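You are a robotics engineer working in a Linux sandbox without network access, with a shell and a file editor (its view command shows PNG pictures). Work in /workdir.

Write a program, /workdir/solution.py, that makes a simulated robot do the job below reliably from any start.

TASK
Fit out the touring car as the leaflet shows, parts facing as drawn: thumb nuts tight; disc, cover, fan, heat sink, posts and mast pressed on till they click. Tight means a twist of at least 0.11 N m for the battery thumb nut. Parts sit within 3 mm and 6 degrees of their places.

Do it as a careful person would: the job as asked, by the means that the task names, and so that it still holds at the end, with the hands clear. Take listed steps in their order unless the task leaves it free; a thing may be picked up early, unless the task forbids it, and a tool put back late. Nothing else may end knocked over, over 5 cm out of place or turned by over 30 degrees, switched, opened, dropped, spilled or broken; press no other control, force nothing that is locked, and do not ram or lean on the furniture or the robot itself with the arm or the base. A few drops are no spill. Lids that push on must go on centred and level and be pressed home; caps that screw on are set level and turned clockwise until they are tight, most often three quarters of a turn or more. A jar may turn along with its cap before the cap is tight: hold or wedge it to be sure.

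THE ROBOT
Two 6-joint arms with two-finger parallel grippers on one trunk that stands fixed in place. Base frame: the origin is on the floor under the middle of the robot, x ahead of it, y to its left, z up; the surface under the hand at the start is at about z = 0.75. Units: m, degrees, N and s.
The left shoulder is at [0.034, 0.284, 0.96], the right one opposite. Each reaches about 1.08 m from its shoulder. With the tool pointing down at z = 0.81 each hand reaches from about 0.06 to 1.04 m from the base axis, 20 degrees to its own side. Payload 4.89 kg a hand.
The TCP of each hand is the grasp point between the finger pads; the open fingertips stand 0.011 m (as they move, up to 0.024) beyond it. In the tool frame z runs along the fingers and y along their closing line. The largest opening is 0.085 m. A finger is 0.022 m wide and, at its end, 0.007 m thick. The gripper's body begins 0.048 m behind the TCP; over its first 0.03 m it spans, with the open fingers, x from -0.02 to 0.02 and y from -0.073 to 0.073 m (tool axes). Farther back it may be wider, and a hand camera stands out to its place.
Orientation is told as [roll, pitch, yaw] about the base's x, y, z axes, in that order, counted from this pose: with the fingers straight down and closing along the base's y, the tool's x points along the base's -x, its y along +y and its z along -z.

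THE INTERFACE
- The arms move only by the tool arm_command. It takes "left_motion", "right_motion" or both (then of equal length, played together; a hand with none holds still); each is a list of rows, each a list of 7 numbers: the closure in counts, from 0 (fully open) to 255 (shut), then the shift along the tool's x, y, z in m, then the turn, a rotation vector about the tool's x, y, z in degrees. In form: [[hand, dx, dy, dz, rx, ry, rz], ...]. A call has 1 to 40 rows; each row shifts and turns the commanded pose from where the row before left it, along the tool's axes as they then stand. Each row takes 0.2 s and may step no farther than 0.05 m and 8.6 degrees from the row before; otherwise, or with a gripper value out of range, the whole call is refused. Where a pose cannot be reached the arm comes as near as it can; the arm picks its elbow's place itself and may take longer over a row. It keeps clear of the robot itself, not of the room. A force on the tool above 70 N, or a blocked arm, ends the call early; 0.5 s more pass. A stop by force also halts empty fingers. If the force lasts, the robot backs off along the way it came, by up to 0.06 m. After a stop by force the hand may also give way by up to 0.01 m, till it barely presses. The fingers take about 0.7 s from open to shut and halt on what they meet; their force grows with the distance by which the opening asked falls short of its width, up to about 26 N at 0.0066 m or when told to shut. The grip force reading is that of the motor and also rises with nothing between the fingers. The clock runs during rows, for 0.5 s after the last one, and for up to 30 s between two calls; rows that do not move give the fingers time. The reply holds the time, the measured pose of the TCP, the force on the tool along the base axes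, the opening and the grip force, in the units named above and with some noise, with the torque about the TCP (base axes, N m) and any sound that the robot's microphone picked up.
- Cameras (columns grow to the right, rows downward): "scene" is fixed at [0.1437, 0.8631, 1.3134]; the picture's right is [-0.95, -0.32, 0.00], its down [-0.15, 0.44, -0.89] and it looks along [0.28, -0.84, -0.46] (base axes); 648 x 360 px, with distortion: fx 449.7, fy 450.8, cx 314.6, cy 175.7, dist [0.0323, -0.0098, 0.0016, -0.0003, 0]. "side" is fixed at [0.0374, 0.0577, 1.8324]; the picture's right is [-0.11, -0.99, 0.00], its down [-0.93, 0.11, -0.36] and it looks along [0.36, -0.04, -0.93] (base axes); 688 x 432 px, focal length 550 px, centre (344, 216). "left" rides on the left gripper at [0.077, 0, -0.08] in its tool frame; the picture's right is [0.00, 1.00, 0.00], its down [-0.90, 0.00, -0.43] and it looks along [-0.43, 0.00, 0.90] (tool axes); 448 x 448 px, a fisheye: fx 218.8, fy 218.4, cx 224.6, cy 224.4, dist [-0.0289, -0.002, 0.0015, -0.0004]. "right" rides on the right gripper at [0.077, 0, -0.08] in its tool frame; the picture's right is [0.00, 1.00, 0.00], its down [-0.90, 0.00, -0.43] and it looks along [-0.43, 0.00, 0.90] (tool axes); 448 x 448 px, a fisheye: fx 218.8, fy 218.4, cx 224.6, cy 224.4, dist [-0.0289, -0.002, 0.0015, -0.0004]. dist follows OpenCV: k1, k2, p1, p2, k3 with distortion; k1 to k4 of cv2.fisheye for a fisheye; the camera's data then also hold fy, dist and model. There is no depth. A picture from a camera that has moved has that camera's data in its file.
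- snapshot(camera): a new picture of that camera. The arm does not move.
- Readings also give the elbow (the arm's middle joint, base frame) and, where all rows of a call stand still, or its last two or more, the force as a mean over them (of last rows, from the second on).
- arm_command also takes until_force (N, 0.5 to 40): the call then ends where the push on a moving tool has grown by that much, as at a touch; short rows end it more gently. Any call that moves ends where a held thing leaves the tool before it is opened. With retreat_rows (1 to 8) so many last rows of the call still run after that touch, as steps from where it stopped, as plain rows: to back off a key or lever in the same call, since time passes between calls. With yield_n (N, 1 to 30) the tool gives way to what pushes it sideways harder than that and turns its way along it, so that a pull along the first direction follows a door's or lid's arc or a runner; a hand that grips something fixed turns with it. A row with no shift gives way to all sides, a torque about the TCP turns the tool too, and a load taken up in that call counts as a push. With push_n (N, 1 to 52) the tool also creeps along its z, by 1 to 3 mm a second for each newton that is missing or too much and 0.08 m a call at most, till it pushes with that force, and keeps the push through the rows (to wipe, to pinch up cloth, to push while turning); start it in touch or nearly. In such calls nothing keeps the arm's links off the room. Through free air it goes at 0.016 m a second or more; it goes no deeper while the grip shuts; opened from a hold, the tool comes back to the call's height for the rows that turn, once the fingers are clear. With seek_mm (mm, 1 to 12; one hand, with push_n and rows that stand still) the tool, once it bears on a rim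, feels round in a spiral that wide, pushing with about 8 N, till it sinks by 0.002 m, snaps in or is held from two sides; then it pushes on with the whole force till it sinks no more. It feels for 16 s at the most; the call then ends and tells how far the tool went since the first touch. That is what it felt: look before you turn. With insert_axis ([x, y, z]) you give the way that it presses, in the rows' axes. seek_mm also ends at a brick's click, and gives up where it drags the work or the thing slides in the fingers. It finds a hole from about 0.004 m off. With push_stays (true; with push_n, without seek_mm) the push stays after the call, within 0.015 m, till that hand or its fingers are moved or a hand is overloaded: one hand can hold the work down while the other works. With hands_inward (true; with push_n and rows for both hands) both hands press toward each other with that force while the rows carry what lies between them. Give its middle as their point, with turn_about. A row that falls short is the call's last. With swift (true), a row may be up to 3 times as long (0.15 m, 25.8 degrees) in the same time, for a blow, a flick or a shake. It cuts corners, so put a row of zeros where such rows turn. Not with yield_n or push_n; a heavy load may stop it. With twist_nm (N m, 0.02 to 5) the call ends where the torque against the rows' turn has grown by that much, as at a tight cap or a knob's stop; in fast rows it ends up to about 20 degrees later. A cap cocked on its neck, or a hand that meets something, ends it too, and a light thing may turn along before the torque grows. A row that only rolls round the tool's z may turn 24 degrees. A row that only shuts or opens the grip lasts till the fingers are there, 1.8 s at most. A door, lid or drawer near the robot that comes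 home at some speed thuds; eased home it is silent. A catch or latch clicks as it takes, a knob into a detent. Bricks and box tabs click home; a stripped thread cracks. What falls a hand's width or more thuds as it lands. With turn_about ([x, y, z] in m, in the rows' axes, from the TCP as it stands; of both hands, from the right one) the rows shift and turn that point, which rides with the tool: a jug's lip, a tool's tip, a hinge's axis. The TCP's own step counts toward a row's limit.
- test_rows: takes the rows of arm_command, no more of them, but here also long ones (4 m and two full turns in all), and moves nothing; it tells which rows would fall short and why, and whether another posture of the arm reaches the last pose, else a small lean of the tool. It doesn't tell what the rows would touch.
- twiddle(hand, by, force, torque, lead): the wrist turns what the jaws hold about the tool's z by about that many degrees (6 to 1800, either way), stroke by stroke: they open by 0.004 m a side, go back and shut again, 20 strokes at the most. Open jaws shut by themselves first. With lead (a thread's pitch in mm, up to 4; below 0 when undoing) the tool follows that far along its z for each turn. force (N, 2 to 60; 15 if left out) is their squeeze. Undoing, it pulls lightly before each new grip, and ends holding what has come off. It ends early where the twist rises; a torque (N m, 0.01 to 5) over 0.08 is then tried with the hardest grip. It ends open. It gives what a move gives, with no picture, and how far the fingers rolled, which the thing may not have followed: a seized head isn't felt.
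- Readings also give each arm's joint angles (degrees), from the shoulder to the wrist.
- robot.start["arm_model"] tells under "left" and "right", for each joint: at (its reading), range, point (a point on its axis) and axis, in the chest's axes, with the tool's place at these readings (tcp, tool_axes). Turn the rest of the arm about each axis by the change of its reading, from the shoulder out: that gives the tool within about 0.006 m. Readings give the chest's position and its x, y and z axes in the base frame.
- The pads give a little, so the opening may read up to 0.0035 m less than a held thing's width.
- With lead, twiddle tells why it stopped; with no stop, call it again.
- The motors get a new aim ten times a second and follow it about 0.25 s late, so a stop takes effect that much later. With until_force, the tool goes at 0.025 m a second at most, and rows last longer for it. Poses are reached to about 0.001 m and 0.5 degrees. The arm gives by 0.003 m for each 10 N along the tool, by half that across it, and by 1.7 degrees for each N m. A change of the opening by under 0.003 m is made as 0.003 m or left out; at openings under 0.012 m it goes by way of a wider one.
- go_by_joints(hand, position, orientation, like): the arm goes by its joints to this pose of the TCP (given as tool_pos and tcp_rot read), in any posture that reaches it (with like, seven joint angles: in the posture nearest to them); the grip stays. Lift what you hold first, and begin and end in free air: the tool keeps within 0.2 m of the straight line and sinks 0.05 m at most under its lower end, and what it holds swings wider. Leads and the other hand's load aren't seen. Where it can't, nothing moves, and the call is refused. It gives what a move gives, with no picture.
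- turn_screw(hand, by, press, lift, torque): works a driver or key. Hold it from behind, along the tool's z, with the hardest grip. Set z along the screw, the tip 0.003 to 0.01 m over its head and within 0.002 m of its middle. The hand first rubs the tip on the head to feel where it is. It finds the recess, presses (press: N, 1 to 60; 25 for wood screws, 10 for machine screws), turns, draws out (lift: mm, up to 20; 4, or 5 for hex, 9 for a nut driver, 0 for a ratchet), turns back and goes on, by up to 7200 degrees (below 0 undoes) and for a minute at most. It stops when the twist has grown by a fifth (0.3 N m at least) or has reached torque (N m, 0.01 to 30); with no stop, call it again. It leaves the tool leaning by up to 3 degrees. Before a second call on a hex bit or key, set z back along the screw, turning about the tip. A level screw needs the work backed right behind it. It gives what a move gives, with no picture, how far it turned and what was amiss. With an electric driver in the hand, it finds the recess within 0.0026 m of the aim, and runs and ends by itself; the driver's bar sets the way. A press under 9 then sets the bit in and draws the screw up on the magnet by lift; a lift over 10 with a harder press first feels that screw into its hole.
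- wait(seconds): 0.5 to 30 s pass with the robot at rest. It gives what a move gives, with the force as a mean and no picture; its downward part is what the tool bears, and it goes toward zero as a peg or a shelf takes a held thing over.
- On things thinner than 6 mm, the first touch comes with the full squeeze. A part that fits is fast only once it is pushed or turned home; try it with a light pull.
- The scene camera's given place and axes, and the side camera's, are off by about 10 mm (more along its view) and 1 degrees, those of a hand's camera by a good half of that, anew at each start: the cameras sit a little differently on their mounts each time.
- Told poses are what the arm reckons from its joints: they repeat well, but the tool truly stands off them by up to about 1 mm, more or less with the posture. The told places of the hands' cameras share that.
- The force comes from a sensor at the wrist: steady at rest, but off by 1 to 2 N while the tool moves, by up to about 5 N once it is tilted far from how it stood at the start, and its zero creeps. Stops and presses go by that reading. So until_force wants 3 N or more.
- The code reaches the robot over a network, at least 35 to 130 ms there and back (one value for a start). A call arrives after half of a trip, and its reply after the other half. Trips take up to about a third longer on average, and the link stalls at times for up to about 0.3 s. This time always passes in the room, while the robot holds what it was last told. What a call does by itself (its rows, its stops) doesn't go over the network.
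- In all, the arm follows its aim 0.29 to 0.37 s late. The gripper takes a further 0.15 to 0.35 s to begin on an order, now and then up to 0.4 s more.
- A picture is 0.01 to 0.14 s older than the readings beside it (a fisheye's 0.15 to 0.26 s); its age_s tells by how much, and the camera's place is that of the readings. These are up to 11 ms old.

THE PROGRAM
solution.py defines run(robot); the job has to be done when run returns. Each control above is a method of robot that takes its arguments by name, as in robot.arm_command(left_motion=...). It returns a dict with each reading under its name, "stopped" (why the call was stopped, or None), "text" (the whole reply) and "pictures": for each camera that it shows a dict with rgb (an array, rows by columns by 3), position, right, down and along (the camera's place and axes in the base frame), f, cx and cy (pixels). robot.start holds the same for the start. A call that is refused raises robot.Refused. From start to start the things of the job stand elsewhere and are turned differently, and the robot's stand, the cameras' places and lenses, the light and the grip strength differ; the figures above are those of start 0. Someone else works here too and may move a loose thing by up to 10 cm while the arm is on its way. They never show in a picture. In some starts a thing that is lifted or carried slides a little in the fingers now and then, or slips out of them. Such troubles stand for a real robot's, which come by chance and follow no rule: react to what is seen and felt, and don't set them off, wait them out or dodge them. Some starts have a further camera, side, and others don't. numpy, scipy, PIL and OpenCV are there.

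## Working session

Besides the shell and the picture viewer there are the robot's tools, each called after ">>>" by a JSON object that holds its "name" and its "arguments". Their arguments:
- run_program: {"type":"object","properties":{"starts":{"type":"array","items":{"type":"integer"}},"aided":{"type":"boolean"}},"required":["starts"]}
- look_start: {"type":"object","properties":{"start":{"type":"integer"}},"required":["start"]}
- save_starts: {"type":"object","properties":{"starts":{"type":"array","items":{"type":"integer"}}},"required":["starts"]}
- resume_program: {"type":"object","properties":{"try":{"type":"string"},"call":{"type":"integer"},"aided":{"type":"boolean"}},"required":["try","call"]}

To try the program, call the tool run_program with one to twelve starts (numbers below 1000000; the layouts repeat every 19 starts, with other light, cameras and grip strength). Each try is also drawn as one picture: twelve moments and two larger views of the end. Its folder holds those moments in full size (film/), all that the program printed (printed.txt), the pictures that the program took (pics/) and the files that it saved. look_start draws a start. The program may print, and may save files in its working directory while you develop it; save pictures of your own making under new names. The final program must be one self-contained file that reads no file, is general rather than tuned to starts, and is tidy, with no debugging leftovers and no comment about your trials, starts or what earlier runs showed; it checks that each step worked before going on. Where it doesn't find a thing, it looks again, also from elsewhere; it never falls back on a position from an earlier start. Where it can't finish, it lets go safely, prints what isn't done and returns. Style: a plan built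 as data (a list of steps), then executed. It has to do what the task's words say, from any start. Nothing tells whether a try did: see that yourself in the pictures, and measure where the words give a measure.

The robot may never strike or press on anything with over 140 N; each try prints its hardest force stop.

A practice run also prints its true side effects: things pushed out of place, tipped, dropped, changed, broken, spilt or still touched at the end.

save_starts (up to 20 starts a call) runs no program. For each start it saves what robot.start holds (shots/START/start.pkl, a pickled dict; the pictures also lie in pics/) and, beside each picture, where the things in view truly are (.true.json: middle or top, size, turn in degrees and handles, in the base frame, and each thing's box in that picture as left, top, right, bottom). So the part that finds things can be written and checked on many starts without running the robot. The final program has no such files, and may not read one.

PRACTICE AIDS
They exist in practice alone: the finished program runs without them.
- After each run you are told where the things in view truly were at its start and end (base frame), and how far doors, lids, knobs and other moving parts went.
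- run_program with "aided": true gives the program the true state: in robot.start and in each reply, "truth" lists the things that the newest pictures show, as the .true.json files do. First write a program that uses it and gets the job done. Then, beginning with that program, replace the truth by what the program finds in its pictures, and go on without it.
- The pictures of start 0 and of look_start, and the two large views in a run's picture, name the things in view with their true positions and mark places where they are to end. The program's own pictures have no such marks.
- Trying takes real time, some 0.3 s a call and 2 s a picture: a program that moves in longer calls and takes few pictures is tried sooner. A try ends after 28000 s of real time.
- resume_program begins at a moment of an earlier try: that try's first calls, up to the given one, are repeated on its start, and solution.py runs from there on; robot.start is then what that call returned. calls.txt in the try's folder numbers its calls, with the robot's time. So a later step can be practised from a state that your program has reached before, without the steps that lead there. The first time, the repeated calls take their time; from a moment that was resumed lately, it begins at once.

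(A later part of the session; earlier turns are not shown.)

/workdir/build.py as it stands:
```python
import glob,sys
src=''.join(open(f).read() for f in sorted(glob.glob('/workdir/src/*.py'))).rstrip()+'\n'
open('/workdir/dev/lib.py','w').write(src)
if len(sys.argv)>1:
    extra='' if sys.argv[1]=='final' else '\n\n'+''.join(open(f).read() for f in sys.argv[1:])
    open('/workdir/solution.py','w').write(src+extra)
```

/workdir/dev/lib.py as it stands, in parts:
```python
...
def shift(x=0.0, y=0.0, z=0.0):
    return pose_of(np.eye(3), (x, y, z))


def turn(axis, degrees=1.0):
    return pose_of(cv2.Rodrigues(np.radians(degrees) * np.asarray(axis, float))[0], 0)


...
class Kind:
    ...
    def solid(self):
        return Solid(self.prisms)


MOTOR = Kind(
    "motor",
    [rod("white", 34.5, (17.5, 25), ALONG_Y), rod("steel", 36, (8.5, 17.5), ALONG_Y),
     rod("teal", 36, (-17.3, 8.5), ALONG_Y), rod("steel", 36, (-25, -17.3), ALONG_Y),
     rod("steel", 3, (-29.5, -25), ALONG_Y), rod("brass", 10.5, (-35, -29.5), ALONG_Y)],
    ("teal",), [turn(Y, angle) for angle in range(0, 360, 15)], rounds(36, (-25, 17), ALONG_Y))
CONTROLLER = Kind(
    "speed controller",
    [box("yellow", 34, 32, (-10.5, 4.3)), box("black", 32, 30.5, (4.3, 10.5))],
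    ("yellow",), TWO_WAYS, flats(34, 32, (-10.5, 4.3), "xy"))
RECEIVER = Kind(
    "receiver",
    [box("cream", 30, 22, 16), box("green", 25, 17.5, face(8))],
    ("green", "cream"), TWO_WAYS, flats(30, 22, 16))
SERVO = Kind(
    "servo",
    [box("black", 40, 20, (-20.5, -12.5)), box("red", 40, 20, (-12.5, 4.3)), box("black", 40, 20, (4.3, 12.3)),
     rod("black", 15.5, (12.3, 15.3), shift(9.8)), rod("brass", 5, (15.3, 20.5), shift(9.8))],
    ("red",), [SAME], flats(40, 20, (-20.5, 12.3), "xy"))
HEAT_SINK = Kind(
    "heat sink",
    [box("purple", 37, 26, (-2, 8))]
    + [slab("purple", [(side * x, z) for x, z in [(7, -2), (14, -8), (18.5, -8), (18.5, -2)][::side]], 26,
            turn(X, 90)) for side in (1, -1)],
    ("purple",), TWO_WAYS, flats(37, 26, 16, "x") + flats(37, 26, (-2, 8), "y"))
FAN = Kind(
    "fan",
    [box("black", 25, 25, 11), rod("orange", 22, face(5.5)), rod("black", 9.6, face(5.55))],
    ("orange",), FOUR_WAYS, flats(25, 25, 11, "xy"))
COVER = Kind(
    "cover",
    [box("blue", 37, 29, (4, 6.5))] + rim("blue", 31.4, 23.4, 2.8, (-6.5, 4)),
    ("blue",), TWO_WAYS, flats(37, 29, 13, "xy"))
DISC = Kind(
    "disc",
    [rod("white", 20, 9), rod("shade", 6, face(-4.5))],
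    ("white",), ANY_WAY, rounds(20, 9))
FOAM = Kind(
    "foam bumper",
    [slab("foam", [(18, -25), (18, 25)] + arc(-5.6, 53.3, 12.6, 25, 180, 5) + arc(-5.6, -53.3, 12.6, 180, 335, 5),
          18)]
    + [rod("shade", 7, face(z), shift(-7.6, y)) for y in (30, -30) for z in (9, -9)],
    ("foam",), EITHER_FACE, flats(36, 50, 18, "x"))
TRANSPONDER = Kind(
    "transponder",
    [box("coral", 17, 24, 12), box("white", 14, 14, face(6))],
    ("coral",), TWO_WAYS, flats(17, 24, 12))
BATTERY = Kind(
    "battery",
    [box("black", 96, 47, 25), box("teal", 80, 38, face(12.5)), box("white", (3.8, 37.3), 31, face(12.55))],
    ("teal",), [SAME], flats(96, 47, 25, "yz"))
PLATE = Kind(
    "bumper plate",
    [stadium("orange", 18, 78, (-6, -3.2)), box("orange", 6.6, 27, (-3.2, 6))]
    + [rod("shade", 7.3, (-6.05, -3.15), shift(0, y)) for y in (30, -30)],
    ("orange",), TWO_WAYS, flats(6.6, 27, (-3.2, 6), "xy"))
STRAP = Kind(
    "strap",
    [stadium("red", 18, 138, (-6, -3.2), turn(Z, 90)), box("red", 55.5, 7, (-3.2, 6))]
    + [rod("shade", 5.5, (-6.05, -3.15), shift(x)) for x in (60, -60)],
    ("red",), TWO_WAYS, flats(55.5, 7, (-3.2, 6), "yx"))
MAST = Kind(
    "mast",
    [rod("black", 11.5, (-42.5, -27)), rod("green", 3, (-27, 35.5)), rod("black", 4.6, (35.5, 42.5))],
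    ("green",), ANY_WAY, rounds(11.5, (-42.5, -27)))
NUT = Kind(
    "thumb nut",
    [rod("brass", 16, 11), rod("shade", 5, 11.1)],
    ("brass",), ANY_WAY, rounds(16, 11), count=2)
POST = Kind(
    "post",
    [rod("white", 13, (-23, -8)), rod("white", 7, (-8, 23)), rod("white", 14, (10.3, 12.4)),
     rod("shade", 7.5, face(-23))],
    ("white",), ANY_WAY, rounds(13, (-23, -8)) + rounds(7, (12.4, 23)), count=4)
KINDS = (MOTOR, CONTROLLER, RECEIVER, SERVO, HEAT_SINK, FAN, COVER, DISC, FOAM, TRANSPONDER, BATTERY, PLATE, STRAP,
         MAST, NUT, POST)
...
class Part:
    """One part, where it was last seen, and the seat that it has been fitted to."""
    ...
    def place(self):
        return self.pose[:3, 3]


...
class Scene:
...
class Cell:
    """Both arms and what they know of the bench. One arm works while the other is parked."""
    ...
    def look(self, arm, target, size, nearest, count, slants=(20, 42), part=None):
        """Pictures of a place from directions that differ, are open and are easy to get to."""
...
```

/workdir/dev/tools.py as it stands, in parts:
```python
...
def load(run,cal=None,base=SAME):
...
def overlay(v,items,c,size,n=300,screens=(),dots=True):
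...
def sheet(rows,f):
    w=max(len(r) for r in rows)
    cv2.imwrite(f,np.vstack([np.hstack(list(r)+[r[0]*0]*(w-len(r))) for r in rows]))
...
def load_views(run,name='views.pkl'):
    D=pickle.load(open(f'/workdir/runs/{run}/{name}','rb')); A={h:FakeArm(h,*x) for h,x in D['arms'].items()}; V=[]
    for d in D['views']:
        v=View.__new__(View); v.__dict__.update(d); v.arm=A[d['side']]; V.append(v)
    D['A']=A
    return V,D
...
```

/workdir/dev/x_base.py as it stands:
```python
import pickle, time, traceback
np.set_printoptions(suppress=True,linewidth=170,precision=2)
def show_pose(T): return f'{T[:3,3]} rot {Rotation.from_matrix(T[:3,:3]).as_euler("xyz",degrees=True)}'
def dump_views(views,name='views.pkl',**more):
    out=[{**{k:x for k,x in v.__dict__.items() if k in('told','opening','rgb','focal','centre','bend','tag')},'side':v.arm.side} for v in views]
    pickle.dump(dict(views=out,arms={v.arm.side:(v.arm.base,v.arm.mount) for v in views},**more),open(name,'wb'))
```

```bash
cd /workdir && cat > dev/x_close.py <<'E'
NAMES={'car servo':SERVO,'car receiver':RECEIVER,'car speed controller':CONTROLLER,'car motor':MOTOR,'race battery':BATTERY,'battery strap':STRAP,'foam bumper':FOAM,'bumper plate':PLATE,'lap transponder':TRANSPONDER,'servo disc':DISC,'receiver cover':COVER,'cooling fan':FAN,'motor heat sink':HEAT_SINK,'battery thumb nut':NUT,'body shell post':POST}
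def stored(robot):
    import glob
    for f in glob.glob('/workdir/runs/008_start*/views.pkl'):
        s=f.split('start')[1].split('/')[0]
        if pickle.load(open(f'/workdir/shots/{s}/start.pkl','rb'))['left_tool_pos']==robot.start['left_tool_pos']: return s,pickle.load(open(f,'rb'))
def run(robot):
    s,D=stored(robot); F=pickle.load(open(f'/workdir/tmp/found{s}.pkl','rb'))
    c=Cell(robot,Scene([],F['leaflet']))
    for a in c.arms: a.base,a.mount=D['arms'][a.side]
    if s=='3': c.arms[1].base=c.arms[0].base
    base=c.arms[0].base; truth=D['truth']; del D
    for t in truth:
        if t['name'] in NAMES and NAMES[t['name']] is not POST:
            c.scene.parts.append(Part(NAMES[t['name']],base@shift(*(1000*np.array(t['centre'])))@turn(Z,t['yaw']+180)@turn(X,t['tilt'])))
    c.scene.parts+=[Part(POST,p) for i,p in F['parts'] if KINDS[i] is POST and p is not None]+[Part(MAST,shift(-355,108,42.5))]
    V=[]
    for p in sorted(c.scene.parts,key=lambda p:-p.place[0]):
        arm=c.arms[int(p.place[0]<-100)]
        if s=='3' and arm.side=='right': continue
        try: W=c.look(arm,p.place,p.kind.solid.radius,95+0.6*p.kind.solid.radius,3,(15,45),p)
        except Trouble as e: print(p.kind.name,e); continue
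        for v in W: v.tag=(KINDS.index(p.kind),p.place)
        if len(W)<3: print(p.kind.name,len(W))
        V+=W
    print(len(V),arm.reading['t'],time.process_time())
    dump_views(V,leaflet=c.scene.leaflet,truth=truth)
E
python3 build.py dev/x_base.py dev/x_close.py
```

```text
(no output)
```

>>> {"name": "run_program", "arguments": {"starts": [1,3,5,7,9,12,14,16,17,18]}}

```text
start 1: the program ran to its end; ended at 237 s after 122 calls; force stops 0; side effects: none; picture: runs/010_start1/film.png
truly, at the start (base frame, m): car servo middle [0.495, 0.229, 0.786], turned -103.0 degrees; car receiver middle [0.713, 0.211, 0.766], turned 14.0 degrees; car speed controller middle [0.719, 0.283, 0.76], turned -102.0 degrees; car motor middle [0.556, -0.407, 0.768], turned 104.0 degrees; race battery middle [0.552, -0.197, 0.778], turned 28.0 degrees; battery strap middle [0.433, -0.1, 0.772], turned -90.0 degrees; foam bumper middle [0.425, 0.175, 0.775], turned 0.0 degrees; bumper plate middle [0.495, -0.004, 0.772], turned 13.0 degrees; lap transponder middle [0.493, -0.286, 0.772], turned 101.0 degrees; servo disc middle [0.58, 0.234, 0.77], turned 103.0 degrees; receiver cover middle [0.614, 0.304, 0.772], turned 66.0 degrees; cooling fan middle [0.72, 0.333, 0.762], turned 90.0 degrees; motor heat sink middle [0.657, -0.378, 0.767], turned -124.0 degrees; battery thumb nut middle [0.468, -0.17, 0.771], turned 103.0 degrees; battery thumb nut middle [0.348, -0.009, 0.755], turned -8.0 degrees; body shell post middle [0.49, 0.358, 0.773], turned -11.0 degrees
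truly, at the end (base frame, m): car servo middle [0.495, 0.229, 0.786], turned -103.0 degrees; car receiver middle [0.713, 0.211, 0.766], turned 14.0 degrees; car speed controller middle [0.719, 0.283, 0.76], turned -102.0 degrees; car motor middle [0.556, -0.407, 0.768], turned 104.0 degrees; race battery middle [0.552, -0.197, 0.778], turned 28.0 degrees; battery strap middle [0.433, -0.1, 0.772], turned -90.0 degrees; foam bumper middle [0.425, 0.175, 0.775], turned 0.0 degrees; bumper plate middle [0.495, -0.004, 0.772], turned 13.0 degrees; lap transponder middle [0.493, -0.286, 0.772], turned 101.0 degrees; servo disc middle [0.58, 0.234, 0.77], turned 103.0 degrees; receiver cover middle [0.614, 0.304, 0.772], turned 66.0 degrees; cooling fan middle [0.72, 0.333, 0.762], turned 90.0 degrees; motor heat sink middle [0.657, -0.378, 0.767], turned -124.0 degrees; battery thumb nut middle [0.468, -0.17, 0.771], turned 103.0 degrees; battery thumb nut middle [0.348, -0.009, 0.755], turned -8.0 degrees; body shell post middle [0.568, 0.321, 0.773], turned 44.0 degrees
60 237.1 4.891592689

start 3: the program ran to its end; ended at 130 s after 73 calls; force stops 0; side effects: none; picture: runs/010_start3/film.png
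truly, at the start (base frame, m): car servo middle [0.842, 0.066, 0.77], turned 94.0 degrees; car receiver middle [0.449, -0.005, 0.758], turned -124.0 degrees; car speed controller middle [0.775, 0.181, 0.776], turned -27.0 degrees; car motor middle [0.457, -0.241, 0.768], turned -162.0 degrees; race battery middle [0.799, -0.356, 0.778], turned 10.0 degrees; battery strap middle [0.556, -0.191, 0.772], turned 94.0 degrees; foam bumper middle [0.479, 0.207, 0.769], turned -179.0 degrees; bumper plate middle [0.482, 0.052, 0.769], turned -108.0 degrees; lap transponder middle [0.667, -0.437, 0.758], turned -10.0 degrees; servo disc middle [0.746, 0.261, 0.77], turned 92.0 degrees; receiver cover middle [0.833, 0.152, 0.756], turned -29.0 degrees; cooling fan middle [0.826, 0.254, 0.755], turned 168.0 degrees; motor heat sink middle [0.509, -0.358, 0.774], turned -75.0 degrees; battery thumb nut middle [0.599, -0.236, 0.771], turned -73.0 degrees; battery thumb nut middle [0.477, -0.312, 0.755], turned -161.0 degrees; body shell post middle [0.554, 0.292, 0.773], turned 10.0 degrees
truly, at the end (base frame, m): car servo middle [0.842, 0.066, 0.77], turned 94.0 degrees; car receiver middle [0.449, -0.005, 0.758], turned -124.0 degrees; car speed controller middle [0.775, 0.181, 0.776], turned -27.0 degrees; car motor middle [0.457, -0.241, 0.768], turned -162.0 degrees; race battery middle [0.799, -0.356, 0.778], turned 10.0 degrees; battery strap middle [0.556, -0.191, 0.772], turned 94.0 degrees; foam bumper middle [0.479, 0.207, 0.769], turned -179.0 degrees; bumper plate middle [0.482, 0.052, 0.769], turned -108.0 degrees; lap transponder middle [0.667, -0.437, 0.758], turned -10.0 degrees; servo disc middle [0.746, 0.261, 0.77], turned 92.0 degrees; receiver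 cover middle [0.833, 0.152, 0.756], turned -29.0 degrees; cooling fan middle [0.826, 0.254, 0.755], turned 168.0 degrees; motor heat sink middle [0.509, -0.358, 0.774], turned -75.0 degrees; battery thumb nut middle [0.599, -0.236, 0.771], turned -73.0 degrees; battery thumb nut middle [0.477, -0.312, 0.755], turned -161.0 degrees; body shell post middle [0.554, 0.292, 0.773], turned 10.0 degrees
36 4.2 3.40962953

start 5: the program ran to its end; ended at 245 s after 122 calls; force stops 0; side effects: none; picture: runs/010_start5/film.png
truly, at the start (base frame, m): car servo middle [0.448, 0.279, 0.76], turned -128.0 degrees; car receiver middle [0.626, 0.186, 0.774], turned -26.0 degrees; car speed controller middle [0.591, -0.028, 0.776], turned 148.0 degrees; car motor middle [0.833, -0.315, 0.774], turned -89.0 degrees; race battery middle [0.678, -0.413, 0.778], turned 4.0 degrees; battery strap middle [0.503, -0.182, 0.772], turned -4.0 degrees; foam bumper middle [0.498, 0.125, 0.775], turned -23.0 degrees; bumper plate middle [0.467, 0.014, 0.766], turned -65.0 degrees; lap transponder middle [0.469, -0.311, 0.756], turned 116.0 degrees; servo disc middle [0.839, 0.244, 0.754], turned 44.0 degrees; receiver cover middle [0.744, 0.277, 0.772], turned -172.0 degrees; cooling fan middle [0.633, 0.272, 0.771], turned 21.0 degrees; motor heat sink middle [0.793, -0.235, 0.774], turned -84.0 degrees; battery thumb nut middle [0.635, -0.29, 0.771], turned -135.0 degrees; battery thumb nut middle [0.481, -0.379, 0.755], turned 98.0 degrees; body shell post middle [0.57, 0.24, 0.789], turned -90.0 degrees
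truly, at the end (base frame, m): car servo middle [0.448, 0.279, 0.76], turned -128.0 degrees; car receiver middle [0.626, 0.186, 0.774], turned -26.0 degrees; car speed controller middle [0.591, -0.028, 0.776], turned 148.0 degrees; car motor middle [0.833, -0.315, 0.774], turned -89.0 degrees; race battery middle [0.678, -0.413, 0.778], turned 4.0 degrees; battery strap middle [0.503, -0.182, 0.772], turned -4.0 degrees; foam bumper middle [0.498, 0.125, 0.775], turned -23.0 degrees; bumper plate middle [0.467, 0.014, 0.766], turned -65.0 degrees; lap transponder middle [0.469, -0.311, 0.756], turned 116.0 degrees; servo disc middle [0.839, 0.244, 0.754], turned 44.0 degrees; receiver cover middle [0.744, 0.277, 0.772], turned -172.0 degrees; cooling fan middle [0.633, 0.272, 0.771], turned 21.0 degrees; motor heat sink middle [0.747, -0.217, 0.774], turned -85.0 degrees; battery thumb nut middle [0.635, -0.29, 0.771], turned -135.0 degrees; battery thumb nut middle [0.481, -0.379, 0.755], turned 98.0 degrees; body shell post middle [0.57, 0.24, 0.789], turned -90.0 degrees
60 245.2 4.77105799

start 7: the program ran to its end; ended at 240 s after 122 calls; force stops 0; side effects: none; picture: runs/010_start7/film.png
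truly, at the start (base frame, m): car servo middle [0.829, 0.224, 0.77], turned 127.0 degrees; car receiver middle [0.646, 0.277, 0.774], turned 6.0 degrees; car speed controller middle [0.596, -0.101, 0.776], turned -107.0 degrees; car motor middle [0.733, -0.24, 0.784], turned 84.0 degrees; race battery middle [0.498, -0.386, 0.778], turned -113.0 degrees; battery strap middle [0.66, -0.399, 0.772], turned -114.0 degrees; foam bumper middle [0.462, 0.085, 0.759], turned -10.0 degrees; bumper plate middle [0.533, -0.01, 0.772], turned 0.0 degrees; lap transponder middle [0.799, -0.442, 0.762], turned -167.0 degrees; servo disc middle [0.814, 0.12, 0.754], turned 39.0 degrees; receiver cover middle [0.822, 0.304, 0.764], turned -27.0 degrees; cooling fan middle [0.736, 0.242, 0.771], turned -97.0 degrees; motor heat sink middle [0.859, -0.311, 0.758], turned 117.0 degrees; battery thumb nut middle [0.598, -0.263, 0.771], turned -176.0 degrees; battery thumb nut middle [0.522, -0.301, 0.771], turned 35.0 degrees; body shell post middle [0.595, 0.203, 0.773], turned -104.0 degrees
truly, at the end (base frame, m): car servo middle [0.829, 0.224, 0.77], turned 127.0 degrees; car receiver middle [0.646, 0.277, 0.774], turned 6.0 degrees; car speed controller middle [0.596, -0.101, 0.776], turned -107.0 degrees; car motor middle [0.733, -0.24, 0.784], turned 84.0 degrees; race battery middle [0.498, -0.386, 0.778], turned -113.0 degrees; battery strap middle [0.66, -0.399, 0.772], turned -114.0 degrees; foam bumper middle [0.462, 0.085, 0.759], turned -10.0 degrees; bumper plate middle [0.533, -0.01, 0.772], turned 0.0 degrees; lap transponder middle [0.799, -0.442, 0.762], turned -167.0 degrees; servo disc middle [0.814, 0.12, 0.754], turned 39.0 degrees; receiver cover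 middle [0.822, 0.304, 0.764], turned -27.0 degrees; cooling fan middle [0.736, 0.242, 0.771], turned -97.0 degrees; motor heat sink middle [0.859, -0.311, 0.758], turned 117.0 degrees; battery thumb nut middle [0.598, -0.263, 0.771], turned -176.0 degrees; battery thumb nut middle [0.522, -0.301, 0.771], turned 35.0 degrees; body shell post middle [0.595, 0.203, 0.773], turned -104.0 degrees
60 240.1 4.84136997

start 9: the program ran to its end; ended at 243 s after 122 calls; force stops 0; side effects: none; picture: runs/010_start9/film.png
truly, at the start (base frame, m): car servo middle [0.695, 0.319, 0.77], turned 43.0 degrees; car receiver middle [0.692, 0.136, 0.758], turned -65.0 degrees; car speed controller middle [0.68, 0.223, 0.766], turned -105.0 degrees; car motor middle [0.467, -0.227, 0.784], turned -180.0 degrees; race battery middle [0.354, -0.297, 0.778], turned 125.0 degrees; battery strap middle [0.38, -0.143, 0.772], turned -111.0 degrees; foam bumper middle [0.323, 0.228, 0.768], turned -178.0 degrees; bumper plate middle [0.399, -0.007, 0.772], turned -154.0 degrees; lap transponder middle [0.297, -0.151, 0.756], turned 75.0 degrees; servo disc middle [0.317, 0.323, 0.754], turned 162.0 degrees; receiver cover middle [0.483, 0.365, 0.772], turned -116.0 degrees; cooling fan middle [0.434, 0.171, 0.771], turned 1.0 degrees; motor heat sink middle [0.676, -0.337, 0.758], turned 47.0 degrees; battery thumb nut middle [0.467, -0.18, 0.771], turned 103.0 degrees; battery thumb nut middle [0.68, -0.12, 0.755], turned 90.0 degrees; body shell post middle [0.42, 0.29, 0.789], turned -90.0 degrees
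truly, at the end (base frame, m): car servo middle [0.695, 0.319, 0.77], turned 43.0 degrees; car receiver middle [0.692, 0.136, 0.758], turned -65.0 degrees; car speed controller middle [0.68, 0.223, 0.766], turned -105.0 degrees; car motor middle [0.467, -0.227, 0.784], turned -180.0 degrees; race battery middle [0.354, -0.297, 0.778], turned 125.0 degrees; battery strap middle [0.38, -0.143, 0.772], turned -111.0 degrees; foam bumper middle [0.323, 0.228, 0.768], turned -178.0 degrees; bumper plate middle [0.399, -0.007, 0.772], turned -154.0 degrees; lap transponder middle [0.297, -0.151, 0.756], turned 75.0 degrees; servo disc middle [0.317, 0.323, 0.754], turned 162.0 degrees; receiver cover middle [0.483, 0.365, 0.772], turned -116.0 degrees; cooling fan middle [0.434, 0.171, 0.771], turned 1.0 degrees; motor heat sink middle [0.676, -0.337, 0.758], turned 47.0 degrees; battery thumb nut middle [0.467, -0.18, 0.771], turned 103.0 degrees; battery thumb nut middle [0.68, -0.12, 0.755], turned 90.0 degrees; body shell post middle [0.42, 0.29, 0.789], turned -90.0 degrees
60 242.8 4.831420429

start 12: the program ran to its end; ended at 249 s after 122 calls; force stops 0; side effects: none; picture: runs/010_start12/film.png
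truly, at the start (base frame, m): car servo middle [0.441, 0.228, 0.76], turned 65.0 degrees; car receiver middle [0.839, 0.051, 0.758], turned -79.0 degrees; car speed controller middle [0.77, 0.153, 0.776], turned -4.0 degrees; car motor middle [0.868, -0.29, 0.768], turned 164.0 degrees; race battery middle [0.719, -0.513, 0.772], turned 52.0 degrees; battery strap middle [0.511, -0.238, 0.772], turned -109.0 degrees; foam bumper middle [0.529, 0.051, 0.775], turned -53.0 degrees; bumper plate middle [0.464, -0.074, 0.756], turned 4.0 degrees; lap transponder middle [0.445, -0.262, 0.756], turned 60.0 degrees; servo disc middle [0.856, 0.179, 0.754], turned -65.0 degrees; receiver cover middle [0.775, 0.252, 0.772], turned -86.0 degrees; cooling fan middle [0.478, 0.156, 0.762], turned -97.0 degrees; motor heat sink middle [0.795, -0.389, 0.774], turned 57.0 degrees; battery thumb nut middle [0.638, -0.235, 0.771], turned 83.0 degrees; battery thumb nut middle [0.79, -0.28, 0.773], turned 152.0 degrees; body shell post middle [0.588, 0.235, 0.773], turned -104.0 degrees
truly, at the end (base frame, m): car servo middle [0.441, 0.228, 0.76], turned 65.0 degrees; car receiver middle [0.839, 0.051, 0.758], turned -79.0 degrees; car speed controller middle [0.77, 0.153, 0.776], turned -4.0 degrees; car motor middle [0.868, -0.29, 0.768], turned 164.0 degrees; race battery middle [0.719, -0.513, 0.772], turned 52.0 degrees; battery strap middle [0.511, -0.238, 0.772], turned -109.0 degrees; foam bumper middle [0.529, 0.051, 0.775], turned -53.0 degrees; bumper plate middle [0.464, -0.074, 0.756], turned 4.0 degrees; lap transponder middle [0.445, -0.262, 0.756], turned 60.0 degrees; servo disc middle [0.856, 0.179, 0.754], turned -65.0 degrees; receiver cover middle [0.775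, 0.252, 0.772], turned -86.0 degrees; cooling fan middle [0.478, 0.156, 0.762], turned -97.0 degrees; motor heat sink middle [0.795, -0.389, 0.774], turned 57.0 degrees; battery thumb nut middle [0.638, -0.235, 0.771], turned 83.0 degrees; battery thumb nut middle [0.79, -0.28, 0.773], turned 152.0 degrees; body shell post middle [0.588, 0.235, 0.773], turned -104.0 degrees
60 249.1 4.945391309

start 14: the program ran to its end; ended at 238 s after 122 calls; force stops 0; side effects: none; picture: runs/010_start14/film.png
truly, at the start (base frame, m): car servo middle [0.549, 0.301, 0.786], turned -156.0 degrees; car receiver middle [0.622, 0.01, 0.774], turned -90.0 degrees; car speed controller middle [0.316, 0.317, 0.76], turned -145.0 degrees; car motor middle [0.717, -0.335, 0.768], turned 119.0 degrees; race battery middle [0.347, -0.401, 0.778], turned 132.0 degrees; battery strap middle [0.351, -0.215, 0.772], turned -139.0 degrees; foam bumper middle [0.329, 0.083, 0.769], turned 5.0 degrees; bumper plate middle [0.346, -0.042, 0.772], turned 139.0 degrees; lap transponder middle [0.528, -0.44, 0.756], turned 111.0 degrees; servo disc middle [0.674, 0.053, 0.754], turned 84.0 degrees; receiver cover middle [0.444, 0.159, 0.772], turned -35.0 degrees; cooling fan middle [0.681, 0.294, 0.755], turned 172.0 degrees; motor heat sink middle [0.468, -0.471, 0.758], turned -54.0 degrees; battery thumb nut middle [0.45, -0.231, 0.771], turned 54.0 degrees; battery thumb nut middle [0.579, -0.452, 0.755], turned -46.0 degrees; body shell post middle [0.42, 0.24, 0.789], turned -90.0 degrees
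truly, at the end (base frame, m): car servo middle [0.549, 0.301, 0.786], turned -156.0 degrees; car receiver middle [0.622, 0.01, 0.774], turned -90.0 degrees; car speed controller middle [0.316, 0.317, 0.76], turned -145.0 degrees; car motor middle [0.717, -0.335, 0.768], turned 119.0 degrees; race battery middle [0.347, -0.401, 0.778], turned 132.0 degrees; battery strap middle [0.351, -0.215, 0.772], turned -139.0 degrees; foam bumper middle [0.329, 0.083, 0.769], turned 5.0 degrees; bumper plate middle [0.346, -0.042, 0.772], turned 139.0 degrees; lap transponder middle [0.528, -0.44, 0.756], turned 111.0 degrees; servo disc middle [0.674, 0.053, 0.754], turned 84.0 degrees; receiver cover middle [0.444, 0.159, 0.772], turned -35.0 degrees; cooling fan middle [0.681, 0.294, 0.755], turned 172.0 degrees; motor heat sink middle [0.468, -0.471, 0.758], turned -54.0 degrees; battery thumb nut middle [0.45, -0.231, 0.771], turned 54.0 degrees; battery thumb nut middle [0.579, -0.452, 0.755], turned -46.0 degrees; body shell post middle [0.42, 0.24, 0.789], turned -90.0 degrees
60 237.7 4.948381369

start 16: the program ran to its end; ended at 257 s after 122 calls; force stops 0; side effects: none; picture: runs/010_start16/film.png
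truly, at the start (base frame, m): car servo middle [0.737, 0.4, 0.786], turned -139.0 degrees; car receiver middle [0.769, 0.292, 0.758], turned -160.0 degrees; car speed controller middle [0.407, 0.079, 0.766], turned -107.0 degrees; car motor middle [0.805, -0.224, 0.768], turned -1.0 degrees; race battery middle [0.6, -0.373, 0.771], turned 113.0 degrees; battery strap middle [0.486, -0.071, 0.772], turned 56.0 degrees; foam bumper middle [0.513, 0.21, 0.775], turned -56.0 degrees; bumper plate middle [0.763, -0.043, 0.756], turned 179.0 degrees; lap transponder middle [0.662, -0.129, 0.772], turned 14.0 degrees; servo disc middle [0.796, 0.355, 0.754], turned -7.0 degrees; receiver cover middle [0.722, 0.238, 0.772], turned 177.0 degrees; cooling fan middle [0.73, 0.125, 0.771], turned 170.0 degrees; motor heat sink middle [0.468, -0.24, 0.774], turned 89.0 degrees; battery thumb nut middle [0.582, -0.09, 0.771], turned 1.0 degrees; battery thumb nut middle [0.716, -0.362, 0.755], turned -31.0 degrees; body shell post middle [0.522, 0.359, 0.774], turned 66.0 degrees
truly, at the end (base frame, m): car servo middle [0.737, 0.4, 0.786], turned -139.0 degrees; car receiver middle [0.769, 0.292, 0.758], turned -160.0 degrees; car speed controller middle [0.407, 0.079, 0.766], turned -107.0 degrees; car motor middle [0.805, -0.224, 0.768], turned -1.0 degrees; race battery middle [0.6, -0.373, 0.771], turned 113.0 degrees; battery strap middle [0.486, -0.071, 0.772], turned 56.0 degrees; foam bumper middle [0.513, 0.21, 0.775], turned -56.0 degrees; bumper plate middle [0.763, -0.043, 0.756], turned 179.0 degrees; lap transponder middle [0.662, -0.129, 0.772], turned 14.0 degrees; servo disc middle [0.796, 0.355, 0.754], turned -7.0 degrees; receiver cover middle [0.722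, 0.238, 0.772], turned 177.0 degrees; cooling fan middle [0.73, 0.125, 0.771], turned 170.0 degrees; motor heat sink middle [0.468, -0.24, 0.774], turned 89.0 degrees; battery thumb nut middle [0.582, -0.09, 0.771], turned 1.0 degrees; battery thumb nut middle [0.716, -0.362, 0.755], turned -31.0 degrees; body shell post middle [0.522, 0.359, 0.774], turned 66.0 degrees
60 256.7 5.174311887

start 17: the program ran to its end; ended at 251 s after 123 calls; force stops 0; side effects: none; picture: runs/010_start17/film.png
truly, at the start (base frame, m): car servo middle [0.828, 0.407, 0.76], turned -2.0 degrees; car receiver middle [0.825, 0.248, 0.758], turned -61.0 degrees; car speed controller middle [0.461, 0.169, 0.76], turned 143.0 degrees; car motor middle [0.694, -0.372, 0.768], turned 78.0 degrees; race battery middle [0.596, -0.372, 0.771], turned 98.0 degrees; battery strap middle [0.66, -0.211, 0.772], turned 105.0 degrees; foam bumper middle [0.534, 0.252, 0.775], turned 178.0 degrees; bumper plate middle [0.53, 0.024, 0.772], turned 171.0 degrees; lap transponder middle [0.532, -0.094, 0.772], turned 7.0 degrees; servo disc middle [0.495, 0.387, 0.77], turned -66.0 degrees; receiver cover middle [0.766, 0.255, 0.772], turned 1.0 degrees; cooling fan middle [0.603, 0.115, 0.771], turned -53.0 degrees; motor heat sink middle [0.518, -0.268, 0.774], turned 44.0 degrees; battery thumb nut middle [0.599, -0.114, 0.771], turned 51.0 degrees; battery thumb nut middle [0.484, -0.167, 0.757], turned -91.0 degrees; body shell post middle [0.614, 0.385, 0.773], turned -12.0 degrees
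truly, at the end (base frame, m): car servo middle [0.828, 0.407, 0.76], turned -2.0 degrees; car receiver middle [0.825, 0.248, 0.758], turned -61.0 degrees; car speed controller middle [0.461, 0.169, 0.76], turned 143.0 degrees; car motor middle [0.694, -0.372, 0.768], turned 78.0 degrees; race battery middle [0.596, -0.372, 0.771], turned 98.0 degrees; battery strap middle [0.66, -0.211, 0.772], turned 105.0 degrees; foam bumper middle [0.534, 0.252, 0.775], turned 178.0 degrees; bumper plate middle [0.53, 0.024, 0.772], turned 171.0 degrees; lap transponder middle [0.532, -0.094, 0.772], turned 7.0 degrees; servo disc middle [0.495, 0.387, 0.77], turned -66.0 degrees; receiver cover middle [0.766, 0.255, 0.772], turned 1.0 degrees; cooling fan middle [0.603, 0.115, 0.771], turned -53.0 degrees; motor heat sink middle [0.518, -0.268, 0.774], turned 44.0 degrees; battery thumb nut middle [0.599, -0.114, 0.771], turned 51.0 degrees; battery thumb nut middle [0.484, -0.167, 0.757], turned -91.0 degrees; body shell post middle [0.614, 0.385, 0.773], turned -12.0 degrees
60 251.2 5.070614599

start 18: the program ran to its end; ended at 239 s after 122 calls; force stops 0; side effects: none; picture: runs/010_start18/film.png
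truly, at the start (base frame, m): car servo middle [0.734, 0.004, 0.76], turned 65.0 degrees; car receiver middle [0.59, 0.286, 0.774], turned -94.0 degrees; car speed controller middle [0.44, 0.103, 0.776], turned 159.0 degrees; car motor middle [0.588, -0.17, 0.784], turned 147.0 degrees; race battery middle [0.395, -0.168, 0.778], turned 169.0 degrees; battery strap middle [0.397, -0.052, 0.772], turned -107.0 degrees; foam bumper middle [0.364, 0.226, 0.759], turned -6.0 degrees; bumper plate middle [0.367, 0.096, 0.756], turned -160.0 degrees; lap transponder middle [0.685, -0.354, 0.756], turned -38.0 degrees; servo disc middle [0.705, 0.414, 0.76], turned 92.0 degrees; receiver cover middle [0.457, 0.263, 0.772], turned -68.0 degrees; cooling fan middle [0.43, 0.188, 0.771], turned -170.0 degrees; motor heat sink middle [0.614, -0.258, 0.774], turned 24.0 degrees; battery thumb nut middle [0.474, -0.146, 0.771], turned -46.0 degrees; battery thumb nut middle [0.713, -0.171, 0.755], turned 7.0 degrees; body shell post middle [0.47, 0.34, 0.789], turned -90.0 degrees
truly, at the end (base frame, m): car servo middle [0.734, 0.004, 0.76], turned 65.0 degrees; car receiver middle [0.59, 0.286, 0.774], turned -94.0 degrees; car speed controller middle [0.44, 0.103, 0.776], turned 159.0 degrees; car motor middle [0.588, -0.17, 0.784], turned 147.0 degrees; race battery middle [0.395, -0.168, 0.778], turned 169.0 degrees; battery strap middle [0.397, -0.052, 0.772], turned -107.0 degrees; foam bumper middle [0.364, 0.226, 0.759], turned -6.0 degrees; bumper plate middle [0.367, 0.096, 0.756], turned -160.0 degrees; lap transponder middle [0.685, -0.354, 0.756], turned -38.0 degrees; servo disc middle [0.705, 0.414, 0.76], turned 92.0 degrees; receiver cover middle [0.457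, 0.263, 0.772], turned -68.0 degrees; cooling fan middle [0.43, 0.188, 0.771], turned -170.0 degrees; motor heat sink middle [0.614, -0.258, 0.774], turned 24.0 degrees; battery thumb nut middle [0.474, -0.146, 0.771], turned -46.0 degrees; battery thumb nut middle [0.713, -0.171, 0.755], turned 7.0 degrees; body shell post middle [0.47, 0.34, 0.789], turned -90.0 degrees
60 239.4 4.96805212
```

```bash
cd /workdir
cat > tmp/showc.py <<'E'
from tools import *
@lru_cache(2)
def LV(r): return load_views(f'010_start{r}')
def closeups(r,k,idx=0):
    V,D=LV(r); W=[v for v in V if KINDS[v.tag[0]] is k]; return W[3*idx:3*idx+3]
if __name__=='__main__':
  rows=[];row=[]
  for a in sys.argv[1:]:
    r,name=a.split(':'); idx=int(name[-1]) if name[-1].isdigit() else 0; k=globals()[name.rstrip('0123456789')]
    W=closeups(r,k,idx)
    row+=[overlay(v,[],v.tag[1],k.solid.radius*2+12,240) for v in W]
    if len(row)==6: rows.append(row); row=[]
  sheet(rows+([row] if row else []),'tmp/o.png')
E
./py tmp/showc.py 1:FAN 12:FAN 5:FAN 7:TRANSPONDER 3:RECEIVER 1:RECEIVER 9:CONTROLLER 16:CONTROLLER 14:DISC 18:DISC
```

```text
(no output)
```

View /workdir/tmp/o.png

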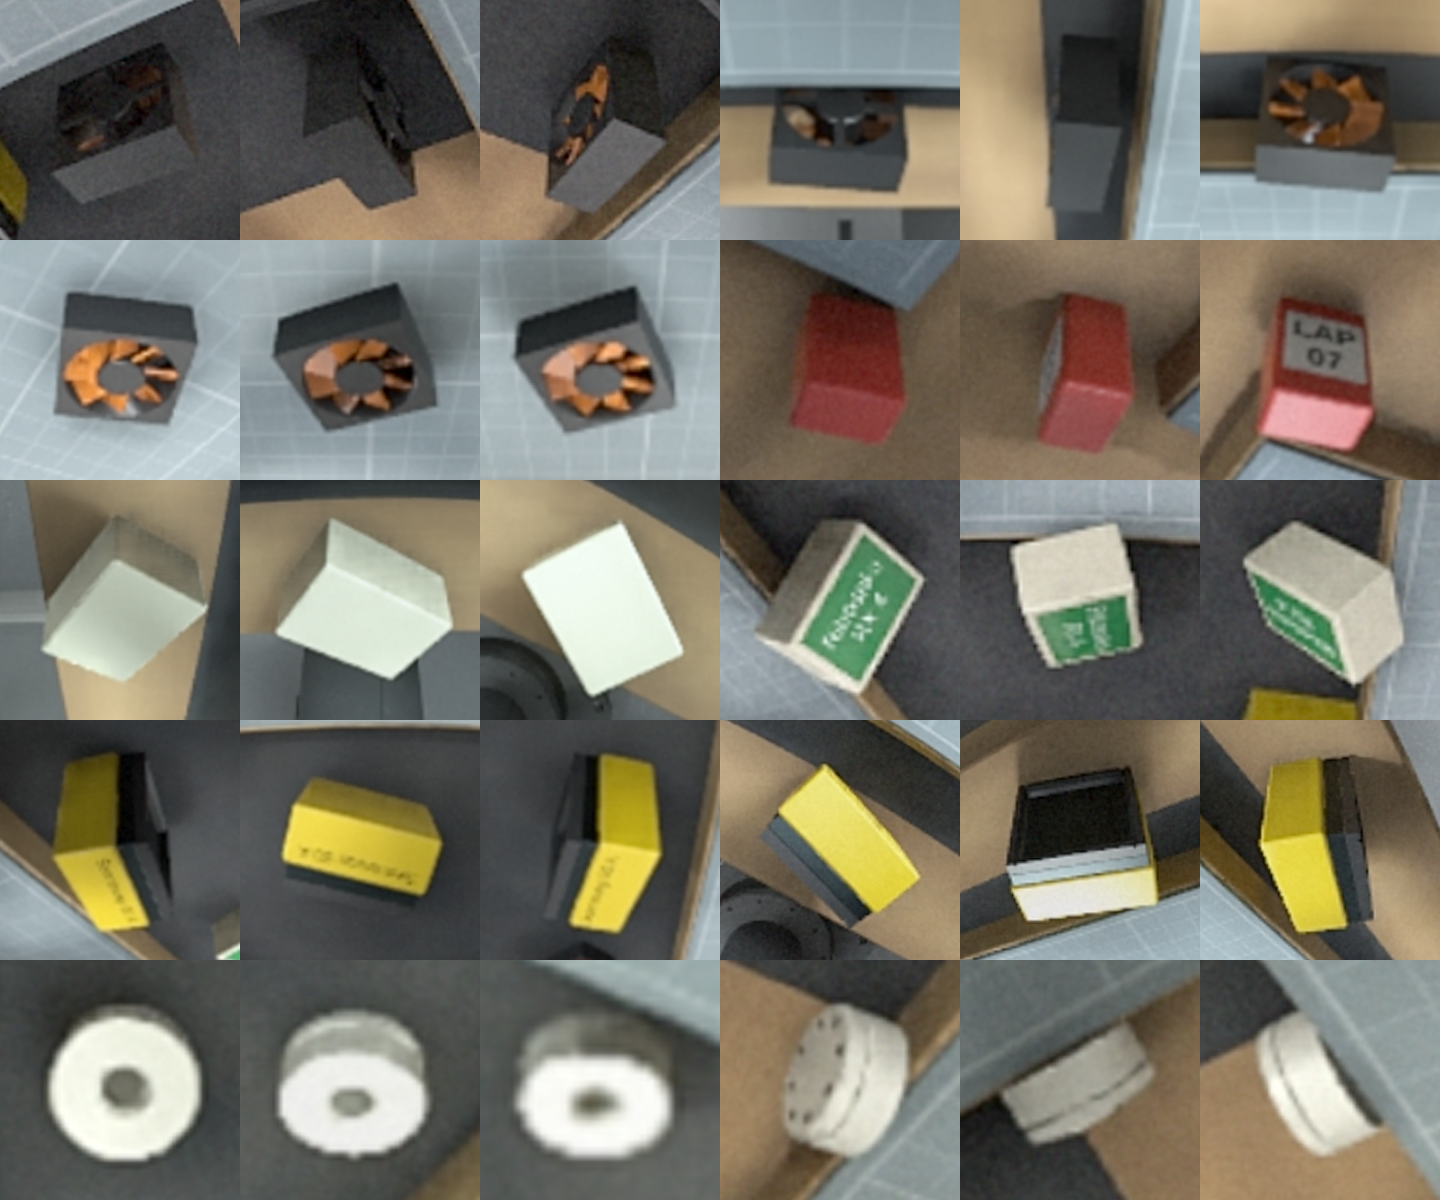

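```bash
cd /workdir && ./py tmp/showc.py 12:MOTOR 5:MOTOR 9:MOTOR 14:MOTOR 12:NUT1 17:NUT1 5:SERVO 12:PLATE 1:HEAT_SINK 16:COVER
```

```text
(no output)
```

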